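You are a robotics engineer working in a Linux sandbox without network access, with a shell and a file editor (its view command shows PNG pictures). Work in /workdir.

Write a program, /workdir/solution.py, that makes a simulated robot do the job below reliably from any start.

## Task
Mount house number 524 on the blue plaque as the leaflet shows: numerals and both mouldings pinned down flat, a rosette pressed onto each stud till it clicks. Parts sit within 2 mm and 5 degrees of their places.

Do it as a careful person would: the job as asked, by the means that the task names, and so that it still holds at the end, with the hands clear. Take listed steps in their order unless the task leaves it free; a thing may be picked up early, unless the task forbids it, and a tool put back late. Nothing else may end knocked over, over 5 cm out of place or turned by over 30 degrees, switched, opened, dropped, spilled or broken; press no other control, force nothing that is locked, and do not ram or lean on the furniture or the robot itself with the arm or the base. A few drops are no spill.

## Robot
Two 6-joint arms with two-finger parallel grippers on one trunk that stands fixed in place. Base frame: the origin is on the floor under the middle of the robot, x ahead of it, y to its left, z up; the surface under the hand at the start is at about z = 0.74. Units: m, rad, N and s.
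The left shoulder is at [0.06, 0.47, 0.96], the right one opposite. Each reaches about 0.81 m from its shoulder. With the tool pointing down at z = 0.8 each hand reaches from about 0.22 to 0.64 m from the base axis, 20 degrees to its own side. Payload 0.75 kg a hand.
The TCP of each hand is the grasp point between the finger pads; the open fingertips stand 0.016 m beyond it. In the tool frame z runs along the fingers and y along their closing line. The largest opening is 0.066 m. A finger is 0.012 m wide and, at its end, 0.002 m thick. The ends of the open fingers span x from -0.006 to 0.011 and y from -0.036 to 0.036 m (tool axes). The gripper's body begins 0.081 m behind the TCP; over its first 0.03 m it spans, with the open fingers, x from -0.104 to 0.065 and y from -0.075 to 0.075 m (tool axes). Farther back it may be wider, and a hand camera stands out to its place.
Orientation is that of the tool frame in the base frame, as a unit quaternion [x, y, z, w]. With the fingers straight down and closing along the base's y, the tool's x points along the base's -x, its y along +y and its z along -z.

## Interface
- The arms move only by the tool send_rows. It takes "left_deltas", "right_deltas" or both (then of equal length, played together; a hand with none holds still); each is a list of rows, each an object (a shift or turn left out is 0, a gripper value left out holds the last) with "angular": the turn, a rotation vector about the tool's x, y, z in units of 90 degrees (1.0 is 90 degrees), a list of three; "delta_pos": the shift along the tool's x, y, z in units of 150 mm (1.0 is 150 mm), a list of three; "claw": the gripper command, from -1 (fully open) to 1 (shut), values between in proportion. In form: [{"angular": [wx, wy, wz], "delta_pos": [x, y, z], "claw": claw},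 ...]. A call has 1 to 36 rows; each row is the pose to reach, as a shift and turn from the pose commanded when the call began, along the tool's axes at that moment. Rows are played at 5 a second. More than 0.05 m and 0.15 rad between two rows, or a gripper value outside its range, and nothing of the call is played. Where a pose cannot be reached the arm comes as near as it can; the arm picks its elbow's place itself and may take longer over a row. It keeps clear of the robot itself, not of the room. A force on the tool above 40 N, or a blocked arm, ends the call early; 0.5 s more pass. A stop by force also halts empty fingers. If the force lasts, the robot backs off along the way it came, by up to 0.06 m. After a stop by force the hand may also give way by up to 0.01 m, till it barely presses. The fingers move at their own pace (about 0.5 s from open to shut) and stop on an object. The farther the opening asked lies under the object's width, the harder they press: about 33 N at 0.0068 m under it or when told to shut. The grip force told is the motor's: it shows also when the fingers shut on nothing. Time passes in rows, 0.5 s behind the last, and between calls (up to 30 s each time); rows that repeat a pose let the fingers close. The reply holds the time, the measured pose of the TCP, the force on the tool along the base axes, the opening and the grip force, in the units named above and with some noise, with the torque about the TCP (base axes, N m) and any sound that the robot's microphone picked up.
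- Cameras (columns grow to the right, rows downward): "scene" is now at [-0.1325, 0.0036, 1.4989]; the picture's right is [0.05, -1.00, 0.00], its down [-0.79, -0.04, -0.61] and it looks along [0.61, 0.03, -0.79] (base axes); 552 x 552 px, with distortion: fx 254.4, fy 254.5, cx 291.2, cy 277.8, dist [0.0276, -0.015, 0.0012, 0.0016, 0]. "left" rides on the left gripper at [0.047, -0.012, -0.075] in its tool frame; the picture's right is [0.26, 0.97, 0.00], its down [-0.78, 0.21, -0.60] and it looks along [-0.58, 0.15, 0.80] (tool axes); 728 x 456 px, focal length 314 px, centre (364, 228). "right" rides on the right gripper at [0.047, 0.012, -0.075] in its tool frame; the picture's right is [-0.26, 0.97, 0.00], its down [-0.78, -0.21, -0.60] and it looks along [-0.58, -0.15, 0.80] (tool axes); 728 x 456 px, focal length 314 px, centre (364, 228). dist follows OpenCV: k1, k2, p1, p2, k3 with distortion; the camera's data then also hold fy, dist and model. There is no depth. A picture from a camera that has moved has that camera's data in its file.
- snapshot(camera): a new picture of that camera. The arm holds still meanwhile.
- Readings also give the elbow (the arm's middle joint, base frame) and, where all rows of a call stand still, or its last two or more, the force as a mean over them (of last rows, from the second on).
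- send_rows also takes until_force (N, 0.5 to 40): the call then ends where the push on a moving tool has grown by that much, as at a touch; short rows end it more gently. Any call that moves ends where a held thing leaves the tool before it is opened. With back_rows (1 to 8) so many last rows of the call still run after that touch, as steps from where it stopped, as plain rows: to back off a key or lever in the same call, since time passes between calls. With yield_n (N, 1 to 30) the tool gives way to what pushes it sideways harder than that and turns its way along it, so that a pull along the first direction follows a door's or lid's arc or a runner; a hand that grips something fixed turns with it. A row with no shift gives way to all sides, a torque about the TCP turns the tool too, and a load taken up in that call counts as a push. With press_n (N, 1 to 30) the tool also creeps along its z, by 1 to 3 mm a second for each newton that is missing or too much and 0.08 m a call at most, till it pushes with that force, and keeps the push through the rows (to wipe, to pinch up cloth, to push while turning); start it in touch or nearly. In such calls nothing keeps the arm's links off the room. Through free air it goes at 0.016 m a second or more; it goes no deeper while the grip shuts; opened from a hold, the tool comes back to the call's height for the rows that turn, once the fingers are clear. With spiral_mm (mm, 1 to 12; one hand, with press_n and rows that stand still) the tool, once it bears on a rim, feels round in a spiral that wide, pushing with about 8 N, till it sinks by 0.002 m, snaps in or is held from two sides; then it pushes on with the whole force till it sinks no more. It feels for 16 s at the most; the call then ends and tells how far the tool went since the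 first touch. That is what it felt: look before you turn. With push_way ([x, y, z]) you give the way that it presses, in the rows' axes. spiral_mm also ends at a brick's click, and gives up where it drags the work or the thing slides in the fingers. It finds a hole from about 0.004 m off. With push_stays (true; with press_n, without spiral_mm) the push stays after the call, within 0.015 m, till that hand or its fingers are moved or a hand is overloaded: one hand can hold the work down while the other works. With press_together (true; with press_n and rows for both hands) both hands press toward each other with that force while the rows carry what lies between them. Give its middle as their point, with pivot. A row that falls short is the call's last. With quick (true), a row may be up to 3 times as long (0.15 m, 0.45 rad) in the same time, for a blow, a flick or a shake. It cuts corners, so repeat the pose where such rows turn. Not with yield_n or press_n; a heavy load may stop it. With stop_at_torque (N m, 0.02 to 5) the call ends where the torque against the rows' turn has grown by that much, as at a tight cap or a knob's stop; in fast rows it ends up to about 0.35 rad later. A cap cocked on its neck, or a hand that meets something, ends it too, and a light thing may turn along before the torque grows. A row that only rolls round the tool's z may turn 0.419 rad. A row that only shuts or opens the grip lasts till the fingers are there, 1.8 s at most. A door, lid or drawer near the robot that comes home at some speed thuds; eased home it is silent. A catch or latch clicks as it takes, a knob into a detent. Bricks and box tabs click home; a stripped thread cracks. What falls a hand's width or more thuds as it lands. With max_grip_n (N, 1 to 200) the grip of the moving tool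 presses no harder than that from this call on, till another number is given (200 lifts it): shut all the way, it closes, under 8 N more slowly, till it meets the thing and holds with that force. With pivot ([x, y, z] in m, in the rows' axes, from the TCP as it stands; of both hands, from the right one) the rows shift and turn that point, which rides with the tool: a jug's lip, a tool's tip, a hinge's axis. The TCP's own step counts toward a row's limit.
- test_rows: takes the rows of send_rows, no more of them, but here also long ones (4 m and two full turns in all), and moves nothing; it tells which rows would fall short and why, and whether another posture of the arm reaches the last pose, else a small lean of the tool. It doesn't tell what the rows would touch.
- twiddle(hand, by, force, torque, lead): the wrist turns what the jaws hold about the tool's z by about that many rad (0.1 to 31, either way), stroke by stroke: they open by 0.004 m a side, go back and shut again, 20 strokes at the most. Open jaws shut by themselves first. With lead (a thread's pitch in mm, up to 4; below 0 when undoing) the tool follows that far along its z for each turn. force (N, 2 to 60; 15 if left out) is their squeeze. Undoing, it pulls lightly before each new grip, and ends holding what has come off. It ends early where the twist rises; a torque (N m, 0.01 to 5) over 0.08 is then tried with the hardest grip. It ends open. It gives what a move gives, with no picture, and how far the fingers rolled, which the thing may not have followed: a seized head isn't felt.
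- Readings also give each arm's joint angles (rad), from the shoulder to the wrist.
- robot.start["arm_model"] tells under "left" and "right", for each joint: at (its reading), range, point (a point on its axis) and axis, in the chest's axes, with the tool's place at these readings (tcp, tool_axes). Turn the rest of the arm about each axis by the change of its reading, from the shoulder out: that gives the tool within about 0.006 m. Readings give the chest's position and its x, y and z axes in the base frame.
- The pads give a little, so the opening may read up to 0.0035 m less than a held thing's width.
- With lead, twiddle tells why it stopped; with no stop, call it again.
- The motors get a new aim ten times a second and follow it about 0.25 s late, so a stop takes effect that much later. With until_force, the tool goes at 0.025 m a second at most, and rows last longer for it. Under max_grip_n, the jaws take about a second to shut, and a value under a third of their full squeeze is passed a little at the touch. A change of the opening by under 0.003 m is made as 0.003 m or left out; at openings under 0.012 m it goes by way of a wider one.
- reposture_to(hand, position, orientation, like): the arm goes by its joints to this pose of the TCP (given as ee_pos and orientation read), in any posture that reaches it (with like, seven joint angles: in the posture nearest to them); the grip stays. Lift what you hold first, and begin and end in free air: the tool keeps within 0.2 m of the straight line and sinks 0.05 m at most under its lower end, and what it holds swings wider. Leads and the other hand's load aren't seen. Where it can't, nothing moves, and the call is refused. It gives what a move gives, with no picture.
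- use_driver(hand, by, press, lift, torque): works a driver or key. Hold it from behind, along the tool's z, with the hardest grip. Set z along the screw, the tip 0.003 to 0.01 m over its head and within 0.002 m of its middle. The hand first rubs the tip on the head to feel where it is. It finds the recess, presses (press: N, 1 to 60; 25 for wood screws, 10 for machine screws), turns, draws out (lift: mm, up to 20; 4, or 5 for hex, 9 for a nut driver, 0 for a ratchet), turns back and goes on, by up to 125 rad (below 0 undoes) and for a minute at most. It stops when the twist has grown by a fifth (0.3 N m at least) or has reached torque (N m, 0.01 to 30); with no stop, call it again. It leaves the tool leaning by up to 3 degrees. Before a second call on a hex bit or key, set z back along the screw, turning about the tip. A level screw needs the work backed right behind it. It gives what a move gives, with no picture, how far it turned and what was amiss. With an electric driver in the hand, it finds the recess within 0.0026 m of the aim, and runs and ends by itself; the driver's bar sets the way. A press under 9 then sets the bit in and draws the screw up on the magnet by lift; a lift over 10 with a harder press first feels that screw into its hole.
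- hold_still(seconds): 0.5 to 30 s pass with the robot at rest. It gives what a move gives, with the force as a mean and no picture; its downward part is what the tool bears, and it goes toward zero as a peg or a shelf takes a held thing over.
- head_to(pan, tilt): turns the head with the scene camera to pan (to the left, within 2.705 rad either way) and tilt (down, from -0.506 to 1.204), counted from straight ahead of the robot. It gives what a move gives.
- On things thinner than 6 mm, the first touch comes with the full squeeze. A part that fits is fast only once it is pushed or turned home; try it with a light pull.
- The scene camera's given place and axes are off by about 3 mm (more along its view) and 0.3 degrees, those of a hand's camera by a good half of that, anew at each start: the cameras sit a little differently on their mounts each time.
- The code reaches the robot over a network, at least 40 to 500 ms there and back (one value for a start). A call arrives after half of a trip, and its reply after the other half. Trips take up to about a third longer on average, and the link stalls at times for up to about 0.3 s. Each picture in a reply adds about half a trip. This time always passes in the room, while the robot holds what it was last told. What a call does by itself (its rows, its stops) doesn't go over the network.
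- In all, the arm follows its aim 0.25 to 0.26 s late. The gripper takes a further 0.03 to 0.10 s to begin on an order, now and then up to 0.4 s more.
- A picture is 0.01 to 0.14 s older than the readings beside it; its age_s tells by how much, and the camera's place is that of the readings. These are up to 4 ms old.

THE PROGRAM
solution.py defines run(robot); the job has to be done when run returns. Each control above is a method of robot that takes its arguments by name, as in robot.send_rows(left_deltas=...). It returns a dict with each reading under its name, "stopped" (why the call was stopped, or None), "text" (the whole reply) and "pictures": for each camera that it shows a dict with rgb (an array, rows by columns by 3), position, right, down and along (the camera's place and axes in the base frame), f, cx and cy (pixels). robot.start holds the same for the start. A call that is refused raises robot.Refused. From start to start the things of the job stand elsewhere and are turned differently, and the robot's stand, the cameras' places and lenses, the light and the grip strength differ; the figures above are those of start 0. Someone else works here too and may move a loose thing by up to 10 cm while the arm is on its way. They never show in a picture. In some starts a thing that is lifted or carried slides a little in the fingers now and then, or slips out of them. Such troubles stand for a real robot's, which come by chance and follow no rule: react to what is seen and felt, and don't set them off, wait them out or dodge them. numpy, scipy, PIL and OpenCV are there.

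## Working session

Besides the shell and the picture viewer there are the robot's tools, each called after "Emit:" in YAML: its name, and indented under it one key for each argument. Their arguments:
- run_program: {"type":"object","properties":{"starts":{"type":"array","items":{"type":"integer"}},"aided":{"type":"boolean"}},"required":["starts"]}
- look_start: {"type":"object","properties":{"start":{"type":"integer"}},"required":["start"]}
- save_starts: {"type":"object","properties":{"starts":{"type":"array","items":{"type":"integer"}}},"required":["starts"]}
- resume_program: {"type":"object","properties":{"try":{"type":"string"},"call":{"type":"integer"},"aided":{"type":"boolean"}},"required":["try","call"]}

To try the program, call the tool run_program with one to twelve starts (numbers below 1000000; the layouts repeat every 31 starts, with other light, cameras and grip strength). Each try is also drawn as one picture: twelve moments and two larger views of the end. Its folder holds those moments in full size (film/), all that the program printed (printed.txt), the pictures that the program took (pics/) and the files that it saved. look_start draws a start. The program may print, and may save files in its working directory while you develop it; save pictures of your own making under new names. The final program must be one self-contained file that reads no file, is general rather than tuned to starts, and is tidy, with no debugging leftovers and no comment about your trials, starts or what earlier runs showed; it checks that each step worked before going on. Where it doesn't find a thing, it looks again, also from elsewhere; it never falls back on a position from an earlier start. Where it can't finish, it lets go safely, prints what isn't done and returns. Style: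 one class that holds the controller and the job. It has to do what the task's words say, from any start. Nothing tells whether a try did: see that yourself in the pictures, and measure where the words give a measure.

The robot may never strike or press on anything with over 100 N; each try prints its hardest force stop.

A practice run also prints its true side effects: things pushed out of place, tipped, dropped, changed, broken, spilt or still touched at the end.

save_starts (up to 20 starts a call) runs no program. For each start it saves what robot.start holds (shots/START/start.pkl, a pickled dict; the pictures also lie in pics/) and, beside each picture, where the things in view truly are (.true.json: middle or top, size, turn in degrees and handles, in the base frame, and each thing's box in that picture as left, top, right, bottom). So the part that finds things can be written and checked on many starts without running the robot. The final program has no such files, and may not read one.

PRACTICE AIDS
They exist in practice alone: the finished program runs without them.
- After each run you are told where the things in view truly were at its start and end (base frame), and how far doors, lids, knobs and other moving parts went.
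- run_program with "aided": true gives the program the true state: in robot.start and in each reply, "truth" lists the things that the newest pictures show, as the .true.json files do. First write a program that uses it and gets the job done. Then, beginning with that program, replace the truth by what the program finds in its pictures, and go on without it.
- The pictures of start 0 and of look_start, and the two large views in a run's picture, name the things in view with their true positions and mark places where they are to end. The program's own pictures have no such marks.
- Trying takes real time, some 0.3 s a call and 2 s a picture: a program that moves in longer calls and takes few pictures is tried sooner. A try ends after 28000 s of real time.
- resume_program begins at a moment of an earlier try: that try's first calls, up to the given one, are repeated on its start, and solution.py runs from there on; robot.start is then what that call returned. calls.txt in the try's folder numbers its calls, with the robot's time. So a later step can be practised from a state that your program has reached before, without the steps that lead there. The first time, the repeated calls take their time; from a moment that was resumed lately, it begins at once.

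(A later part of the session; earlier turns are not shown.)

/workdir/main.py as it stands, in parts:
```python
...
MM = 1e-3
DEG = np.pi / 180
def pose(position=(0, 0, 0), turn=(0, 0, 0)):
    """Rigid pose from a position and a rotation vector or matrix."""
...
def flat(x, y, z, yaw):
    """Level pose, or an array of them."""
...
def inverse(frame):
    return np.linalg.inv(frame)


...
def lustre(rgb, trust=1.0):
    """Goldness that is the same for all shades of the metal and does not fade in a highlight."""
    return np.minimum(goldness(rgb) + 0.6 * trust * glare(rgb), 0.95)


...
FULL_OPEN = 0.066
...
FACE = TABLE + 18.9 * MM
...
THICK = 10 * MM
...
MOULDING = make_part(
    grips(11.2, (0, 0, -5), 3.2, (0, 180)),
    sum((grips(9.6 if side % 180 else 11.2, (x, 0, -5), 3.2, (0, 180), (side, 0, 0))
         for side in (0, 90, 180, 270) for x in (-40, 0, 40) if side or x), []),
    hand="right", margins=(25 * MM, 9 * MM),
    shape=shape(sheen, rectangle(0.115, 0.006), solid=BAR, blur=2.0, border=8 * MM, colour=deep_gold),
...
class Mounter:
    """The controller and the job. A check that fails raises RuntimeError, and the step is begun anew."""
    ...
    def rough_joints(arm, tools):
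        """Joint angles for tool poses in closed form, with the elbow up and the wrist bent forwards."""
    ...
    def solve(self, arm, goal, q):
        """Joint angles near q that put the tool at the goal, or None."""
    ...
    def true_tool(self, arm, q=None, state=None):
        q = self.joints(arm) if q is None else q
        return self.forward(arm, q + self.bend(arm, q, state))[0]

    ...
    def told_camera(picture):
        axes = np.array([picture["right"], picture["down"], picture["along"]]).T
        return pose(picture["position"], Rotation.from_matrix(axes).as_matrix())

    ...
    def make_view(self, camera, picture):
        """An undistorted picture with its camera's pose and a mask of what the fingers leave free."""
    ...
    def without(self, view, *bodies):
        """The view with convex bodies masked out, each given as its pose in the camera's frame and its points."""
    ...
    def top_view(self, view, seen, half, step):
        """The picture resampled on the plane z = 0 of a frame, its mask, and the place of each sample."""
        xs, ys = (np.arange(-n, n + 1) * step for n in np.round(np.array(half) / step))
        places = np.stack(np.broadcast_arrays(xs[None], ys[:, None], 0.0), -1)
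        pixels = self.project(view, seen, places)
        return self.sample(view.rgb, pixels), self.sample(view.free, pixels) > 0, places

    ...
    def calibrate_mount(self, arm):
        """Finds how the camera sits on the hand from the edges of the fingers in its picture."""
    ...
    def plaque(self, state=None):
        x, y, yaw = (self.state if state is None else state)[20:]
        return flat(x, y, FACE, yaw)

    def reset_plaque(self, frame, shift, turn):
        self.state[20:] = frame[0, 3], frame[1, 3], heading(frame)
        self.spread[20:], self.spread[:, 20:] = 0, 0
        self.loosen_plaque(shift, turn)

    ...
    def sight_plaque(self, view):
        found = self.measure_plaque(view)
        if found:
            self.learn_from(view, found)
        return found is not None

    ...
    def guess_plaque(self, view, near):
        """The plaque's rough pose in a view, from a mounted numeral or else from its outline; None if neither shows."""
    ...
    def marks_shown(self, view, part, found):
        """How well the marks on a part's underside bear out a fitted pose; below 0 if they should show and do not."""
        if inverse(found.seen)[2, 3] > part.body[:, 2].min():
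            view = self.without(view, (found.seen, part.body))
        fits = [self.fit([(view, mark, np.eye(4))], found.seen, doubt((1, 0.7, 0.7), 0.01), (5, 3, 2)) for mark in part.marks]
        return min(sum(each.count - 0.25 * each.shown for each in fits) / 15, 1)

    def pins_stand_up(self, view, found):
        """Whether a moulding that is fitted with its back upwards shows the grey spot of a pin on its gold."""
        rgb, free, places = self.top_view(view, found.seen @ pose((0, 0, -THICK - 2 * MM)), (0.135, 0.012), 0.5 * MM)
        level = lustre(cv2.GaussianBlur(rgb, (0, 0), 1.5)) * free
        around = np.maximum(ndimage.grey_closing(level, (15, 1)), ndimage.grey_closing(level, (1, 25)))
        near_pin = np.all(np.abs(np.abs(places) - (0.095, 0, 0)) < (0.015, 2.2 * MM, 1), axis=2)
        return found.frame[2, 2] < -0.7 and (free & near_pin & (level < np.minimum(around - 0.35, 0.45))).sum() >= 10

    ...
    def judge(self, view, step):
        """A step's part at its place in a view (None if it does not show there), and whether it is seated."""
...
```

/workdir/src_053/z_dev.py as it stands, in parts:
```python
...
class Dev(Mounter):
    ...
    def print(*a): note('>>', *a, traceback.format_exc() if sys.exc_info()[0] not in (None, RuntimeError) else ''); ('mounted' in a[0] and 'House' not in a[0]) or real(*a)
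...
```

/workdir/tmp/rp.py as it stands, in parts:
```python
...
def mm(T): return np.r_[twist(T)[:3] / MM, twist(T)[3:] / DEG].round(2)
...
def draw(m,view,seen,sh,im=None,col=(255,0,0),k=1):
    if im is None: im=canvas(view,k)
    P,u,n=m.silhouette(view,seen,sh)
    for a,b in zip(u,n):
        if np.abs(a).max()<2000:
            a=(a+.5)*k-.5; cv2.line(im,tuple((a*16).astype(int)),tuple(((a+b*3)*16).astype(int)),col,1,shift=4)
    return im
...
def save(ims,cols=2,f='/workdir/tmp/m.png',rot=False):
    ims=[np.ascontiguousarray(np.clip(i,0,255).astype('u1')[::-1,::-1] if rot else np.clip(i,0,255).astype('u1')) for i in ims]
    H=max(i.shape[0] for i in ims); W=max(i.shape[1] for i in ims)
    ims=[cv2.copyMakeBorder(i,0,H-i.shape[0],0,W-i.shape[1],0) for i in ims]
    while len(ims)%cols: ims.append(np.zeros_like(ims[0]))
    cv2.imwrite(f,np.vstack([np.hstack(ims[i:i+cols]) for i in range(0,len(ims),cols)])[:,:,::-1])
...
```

View /workdir/tmp/m.png

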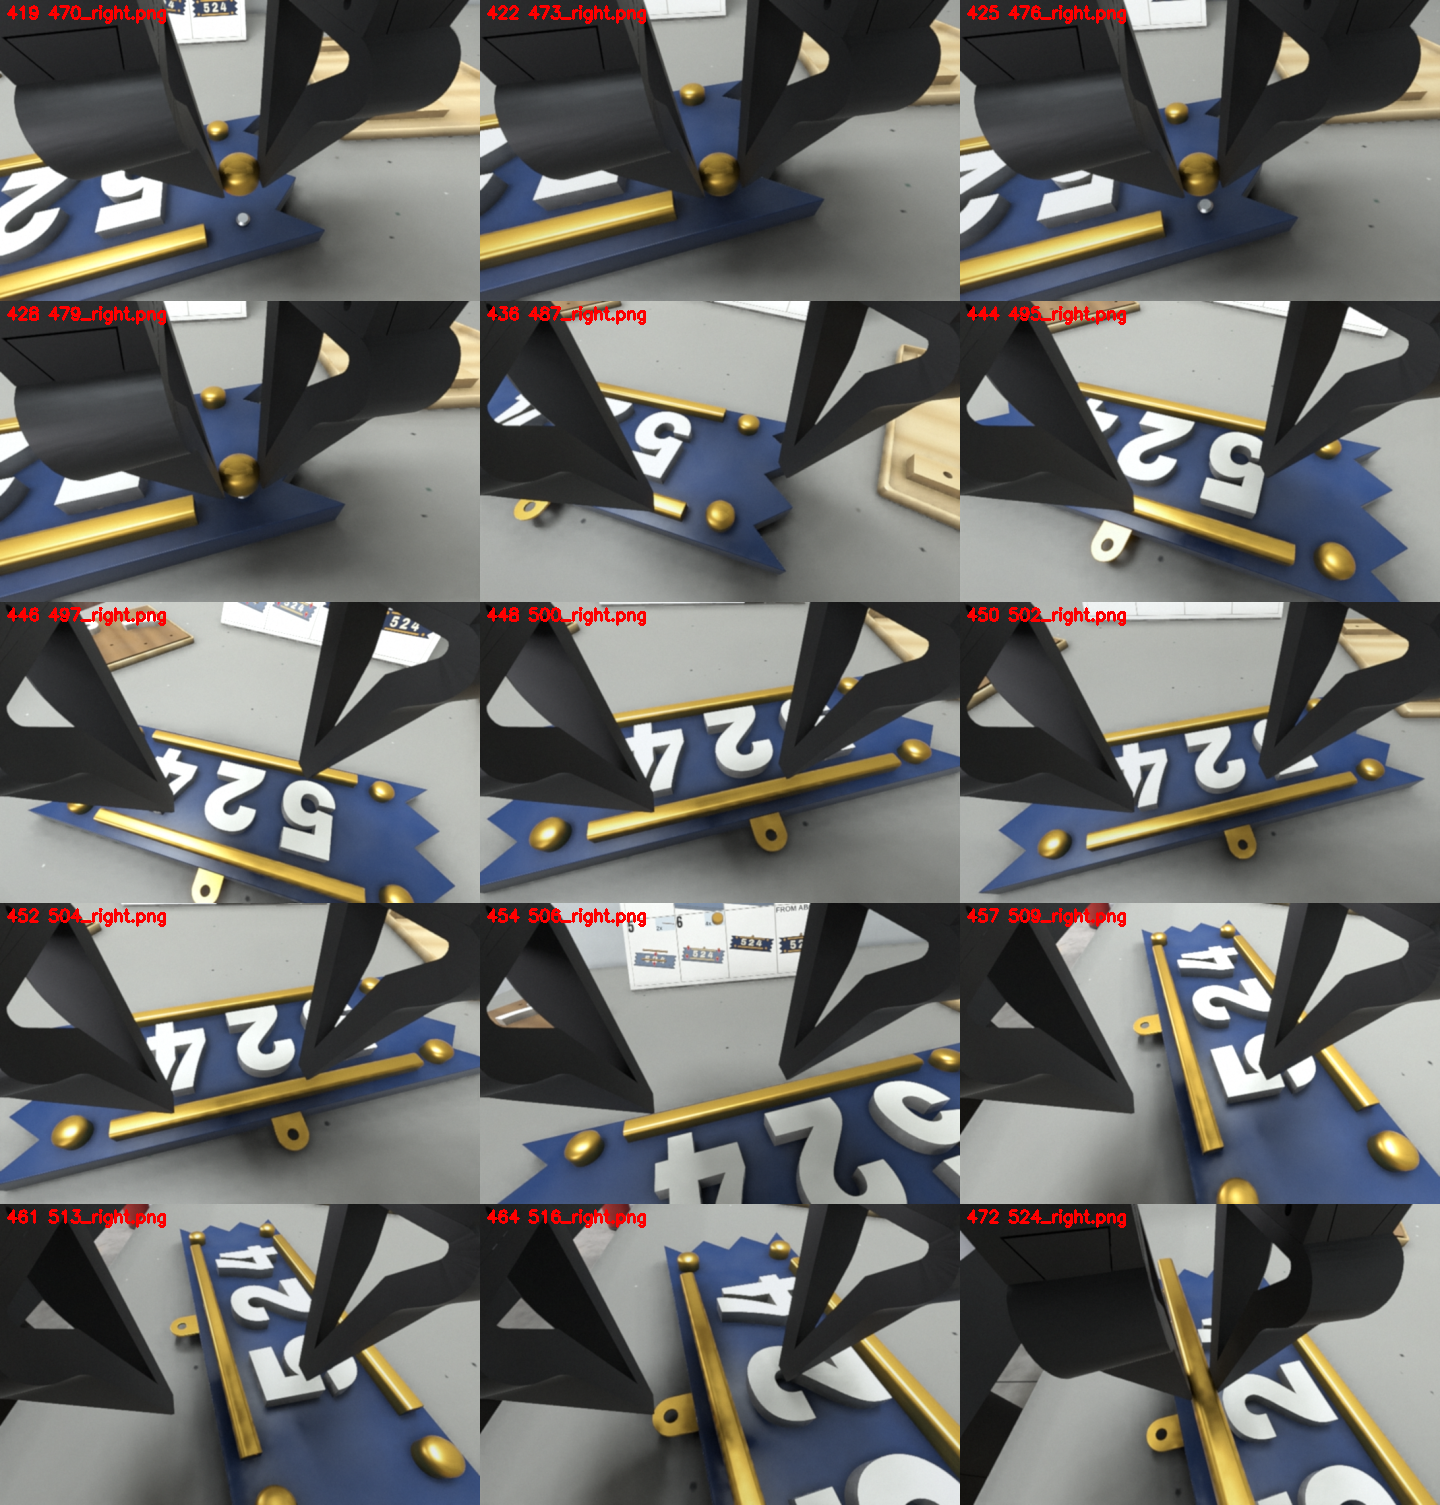

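```bash
cd /workdir/tmp; sed -n 205,214p ../runs/054_start151/calls.txt; timeout 550 python3 replay.py 054_start151 460 207; grep -c DEVIATES ../runs/054_start151/notes.txt; grep -n "DEVIATES\|>>" ../runs/054_start151/notes.txt | head -30 | cut -c1-160; awk '$1>=444' ../runs/054_start151/notes.txt | cut -c1-250
```

```text
205 432.5 s send_rows
206 435.2 s send_rows
207 435.4 s snapshot
208 438.3 s send_rows
209 439.4 s send_rows
210 441.1 s send_rows
211 442.0 s reposture_to
212 443.8 s send_rows
213 444.0 s snapshot
214 448.1 s send_rows
5
36:  51 >> numeral 5: mounted
58:  79 >> numeral 2: mounted
65:  93    DEVIATES [55.3 58.8 -2.7  0.1 -0.4  0.8]
87: 119 >> numeral 4: mounted
90: 126    DEVIATES [ 82.8 -25.5  -4.7   0.4  -0.3   0.2]
93: 128    DEVIATES [-37.  -16.5  -2.1   0.1  -0.  -15.7]
107: 160    DEVIATES [-29.1 -78.6  -1.2   0.1  -0.3 -89.6]
141: 196 >> upper moulding: mounted
152: 207 >> lower moulding: slip; trying again
154: 213    DEVIATES [ 40.4  78.9   4.4   0.6   0.5 -25.3]
  File "/workdir/tmp/replay.py", line 47, in <module>
    try: m.work()
         ~~~~~~^^
  File "<string>", line 1841, in work
  File "<string>", line 30, in mount
  File "<string>", line 1787, in mount
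  File "<string>", line 1731, in fetch
  File "<string>", line 48, in drag
  File "<string>", line 1137, in drag
  File "/workdir/tmp/replay.py", line 33, in look
    CUR[0] = snaps.pop(0); f = pics.pop(0); assert camera in f, (camera, f, CUR[0]); p = picture(f); arm = m.arms.get(camera)
                                                   ^^^^^^^^^^^
AssertionError: ('left', '/workdir/runs/054_start151/pics/259_right.png', 219)
```

```bash
cd /workdir/tmp; cat > e54.py <<'E'
from rp import *
D='/workdir/runs/054_start151'
calls=[l.split() for l in open(D+'/calls.txt')]; snaps=[int(c[0]) for c in calls if c[3]=='snapshot']
pics=dict(zip(snaps,sorted((p for p in glob.glob(D+'/pics/*.png') if not os.path.basename(p).startswith('000')),key=lambda f:int(os.path.basename(f).split('_')[0]))))
def picture(p): return dict(json.load(open(p[:-4] + '.json')), rgb=cv2.imread(p)[:, :, ::-1].copy())
class B(Mounter):
    def joints(m,arm): return arm.q.copy() if hasattr(arm,'q') else Mounter.joints(m,arm)
    def gap(m,arm): return FULL_OPEN
    def refine(m,*a):
        f=super().refine(*a); m.fits.append(f); return f
m=B(SimpleNamespace(start=pickle.load(open('/workdir/shots/151/start.pkl','rb')),Refused=KeyError)); m.fits=[]
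for a in m.arms.values(): m.calibrate_mount(a)
arm=m.arms['right']
def view(i):
    p=picture(pics[i]); T=m.told_camera(p)@inverse(arm.told_mount); arm.q=m.solve(arm,T,m.rough_joints(arm,T)); return m.make_view('right',p)
for s in m.steps: s.done=True
v=view(446); g=m.guess_plaque(v,flat(.375,.006,FACE,104.5*DEG)); m.reset_plaque(g,.007,.05)
for i in (446,448,450,452,454,457,444,446): print(i,m.sight_plaque(view(i)),mm(m.plaque()))
if __name__=='__main__':
  ims=[]
  for i in (446,448,450,452):
    v=view(i); step=m.steps[3]; m.sight_plaque(m.without(v,(inverse(v.camera)@m.plaque()@step.seat,step.part.body))); v.camera=m.true_tool(arm,v.q)@arm.mount
    for fallen in (False,True):
        step.fallen=fallen; m.fits=[]; f,ok=m.judge(v,step); seat=m.plaque()@step.seat
        print(i,fallen,ok,f and round(f.support,2))
        for x in m.fits:
            if not fallen or hasattr(x,'rank'): print('     ',round(x.support,2),round(getattr(x,'rank',0),2),x.sides,mm(inverse(seat)@x.frame))
    ims.append(draw(m,v,(f or m.fits[-4]).seen,MOULDING.shape))
  save(ims,2)
E
python3 e54.py
```

```text
446 True [370.8    2.8  758.9    0.     0.   105.06]
448 True [372.18   4.55 758.9    0.     0.   105.34]
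450 True [372.05   4.73 758.9    0.     0.   105.39]
452 True [372.25   4.86 758.9    0.     0.   105.39]
454 True [372.87   5.17 758.9    0.     0.   105.66]
457 True [372.45   5.27 758.9    0.     0.   105.56]
444 True [372.31   5.07 758.9    0.     0.   105.58]
446 True [372.42   4.81 758.9    0.     0.   105.61]
446 False True 0.72
      0.72 0 [  7   6  92 118] [-0.01  0.19 -0.15  0.02 -0.18 -0.08]
446 True False 0.82
      0.73 0.79 [  7   6  94 117] [-0.03  0.19 -0.14  0.05 -0.2  -0.08]
      0.82 0.83 [  8   7 124 121] [ 0.1  -5.63 -5.5  90.02 -0.17 -0.15]
      0.73 -0.13 [  7   6 117  92] [  -0.01    0.44  -10.15 -179.96    0.14   -0.35]
      0.82 0.56 [  8   6 121 120] [  0.14   4.62  -5.58 -89.98   0.1   -0.23]
448 False True 0.99
      0.99 0 [  9   8 164 121] [-0.04  0.03 -0.36  0.02 -0.04 -0.05]
448 True False 0.96
      0.99 1.05 [  9   8 164 120] [-0.06  0.03 -0.35  0.04 -0.05 -0.04]
      0.92 0.19 [  5   5 120 153] [-0.1  -4.28 -4.12 90.14  0.07 -0.22]
      0.96 1.34 [  8   7 120 153] [   0.06    0.6   -10.42 -179.96    0.12    0.04]
      0.6 0.36 [ 13  13 153  10] [  0.02   5.73  -6.24 -89.94   0.04  -0.05]
450 False True 0.97
      0.97 0 [  9   8 164 146] [-0.    0.05 -0.41  0.01 -0.08  0.01]
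450 True False 0.94
      0.97 1.03 [  9   8 164 148] [-0.02  0.05 -0.41  0.03 -0.09  0.02]
      0.91 0.49 [  5   5 146 153] [-0.05 -4.43 -4.2  90.12  0.04  0.  ]
      0.94 1.32 [  8   7 143 157] [   0.07    0.5   -10.58 -179.97    0.04    0.03]
      0.97 0.56 [ 13  13 152 153] [ -0.1    5.46  -6.15 -89.88  -0.11  -0.03]
452 False True 0.99
      0.99 0 [ 14   8 165 116] [-0.06  0.01 -0.42  0.02 -0.01 -0.03]
452 True True 0.99
      0.99 1.05 [ 14   8 164 116] [-0.1   0.01 -0.41  0.04 -0.04 -0.02]
      0.92 0.16 [  5   5 115 153] [-0.11 -4.39 -4.41 90.13  0.04 -0.08]
      0.95 0.1 [  8   7 117 152] [   0.02    0.58  -10.52 -179.97    0.1     0.09]
      0.6 0.38 [ 13  13 153  10] [  0.02   5.71  -6.32 -89.94   0.07  -0.  ]
```

```bash
cd /workdir/tmp; cat > e55.py <<'E'
from e54 import *
rows=[]
for i in (448,450,452):
    v=view(i); step=m.steps[3]; m.sight_plaque(m.without(v,(inverse(v.camera)@m.plaque()@step.seat,step.part.body))); v.camera=m.true_tool(arm,v.q)@arm.mount
    step.fallen=True; m.fits=[]; m.judge(v,step); f=[x for x in m.fits if hasattr(x,'rank')][2]
    rgb, free, places = m.top_view(v, f.seen @ pose((0, 0, -THICK - 2 * MM)), (0.135, 0.012), 0.5 * MM)
    level = lustre(cv2.GaussianBlur(rgb, (0, 0), 1.5)) * free
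    around = np.maximum(ndimage.grey_closing(level, (15, 1)), ndimage.grey_closing(level, (1, 25)))
    near_pin = np.all(np.abs(np.abs(places) - (0.095, 0, 0)) < (0.015, 2.2 * MM, 1), axis=2)
    hit=free & near_pin & (level < np.minimum(around - 0.35, 0.45)); print(i,hit.sum(),m.pins_stand_up(v,f),m.marks_shown(v,MOULDING,f),rgb[hit].mean(0) if hit.any() else '')
    a=rgb.copy(); a[hit]=(255,0,0); rows+=[rgb,a]
save([cv2.resize(r,None,fx=2.5,fy=2.5) for r in rows],1)
E
python3 e55.py | tail -3; grep -ln "pins_stand_up" *.py
```

```text
448 152 True -1.2 [238.11462 240.26082 169.19052]
450 226 True -1.2 [231.3612  234.84555 188.18324]
452 0 False -1.4666666666666666 
e55.py
```

View /workdir/tmp/m.png

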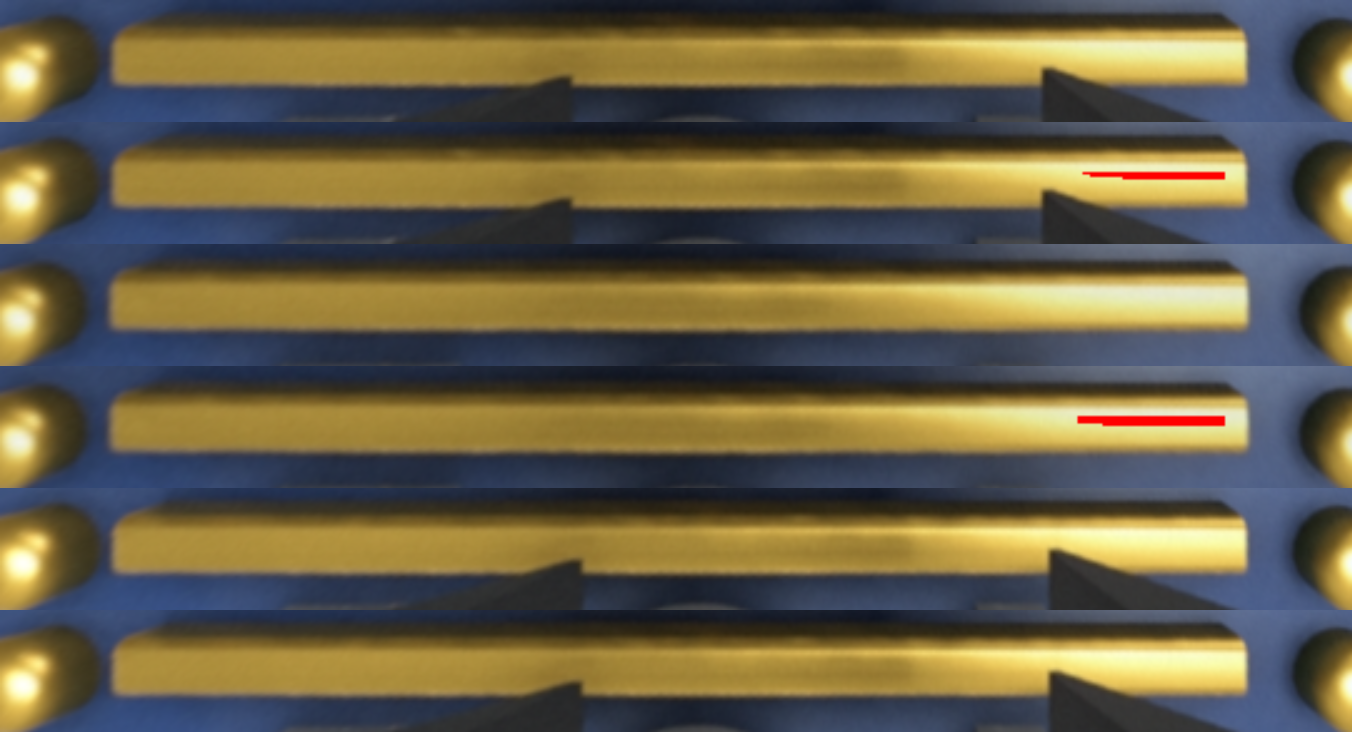

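```bash
cd /workdir; ls; diff -r src src_053 && echo same; wc -l src/*.py solution.py; grep -n "pins_stand_up\|def judge\|def recognise\|def note_fall\|fallen" src/*.py
```

```text
base_explore.py
build.sh
common.py
core.py
core_old.py
dev.py
expA.py
expB.py
expC.py
expD.py
expE.py
expF.py
expG.py
expH.py
expI.py
expJ.py
expK.py
expL.py
expM.py
expN.py
expO.py
m.png
main.py
mk.sh
pics
runs
shapes0.py
shots
solution.py
src
src_029
src_033
src_036
src_039
src_044
src_048pre
src_050
src_051
src_053
start0
tmp
same
   298 src/a_head.py
   312 src/b_arm.py
   425 src/c_see.py
   818 src/d_job.py
    92 src/z_dev.py
  1853 solution.py
  3798 total
src/a_head.py:215:# show with or without them: that is its other shape. Marks on its underside tell how a fallen part lies.
src/b_arm.py:13:                                      delivered=False, done=False, found=None, last_seen=None, fallen=False, setbacks=0)
src/d_job.py:168:    def pins_stand_up(self, view, found):
src/d_job.py:188:    def recognise(self, view, part, frame, spread, *reaches, attitudes=None):
src/d_job.py:189:        """Fits a part that may have fallen, in each of its attitudes; returns the one that the picture bears out best."""
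src/d_job.py:197:            marks = 1 if part is MOULDING and self.pins_stand_up(view, found) else self.marks_shown(view, part, found)
src/d_job.py:214:        """A step's part around a place in a view, or None. Of several, it is the fallen one or the one hardest to reach."""
src/d_job.py:215:        part, fallen = step.part, step.fallen
src/d_job.py:219:        plane = pose((*middle[:2], (TABLE + 16 * MM if fallen else part.rest) - 4 * MM * is_solid))
src/d_job.py:225:            unlikely = score < (0.4 if fallen else 0.5) or frame[0, 3] > TABLE_FREE[1] + 0.07
src/d_job.py:226:            if unlikely or self.is_spoken_for(part, raised(frame, 0.02 * fallen)):
src/d_job.py:228:            for guess in self.tilted_matches(view, part, frame) if fallen and not is_solid else [frame]:
src/d_job.py:230:                askew = 5 if fallen else (0.5, 0.5, 2) if is_solid else (3, 3, 4)
src/d_job.py:232:                found = (self.recognise if fallen else self.refine)(view, part, guess, spread, (8, 6, 4, 3, 2, 2))
src/d_job.py:233:                found.rank = found.support + (0.15 * (found.sides.min() >= 2) if fallen and part is not MOULDING else score)
src/d_job.py:234:                if fallen and is_solid and step.last_seen is not None:
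src/d_job.py:241:        if fallen or not is_solid:
src/d_job.py:258:            step.fallen |= attempt >= 3
src/d_job.py:330:        found = (self.recognise if step.fallen else self.refine)(view, part, rough.frame, rough.spread + doubt(2, 0.4))
src/d_job.py:423:    # ------------------------------------------------------------------ turning a fallen part up, from hand to hand
src/d_job.py:649:    def judge(self, view, step):
src/d_job.py:652:        fit = self.recognise if step.fallen and part is MOULDING else self.refine
src/d_job.py:683:        step.fallen |= step.delivered and step.found is None
src/d_job.py:705:    def note_fall(self, step, place):
src/d_job.py:709:                like.fallen, like.last_seen = True, place
src/z_dev.py:43:    def recognise(m, *a, **k):
```

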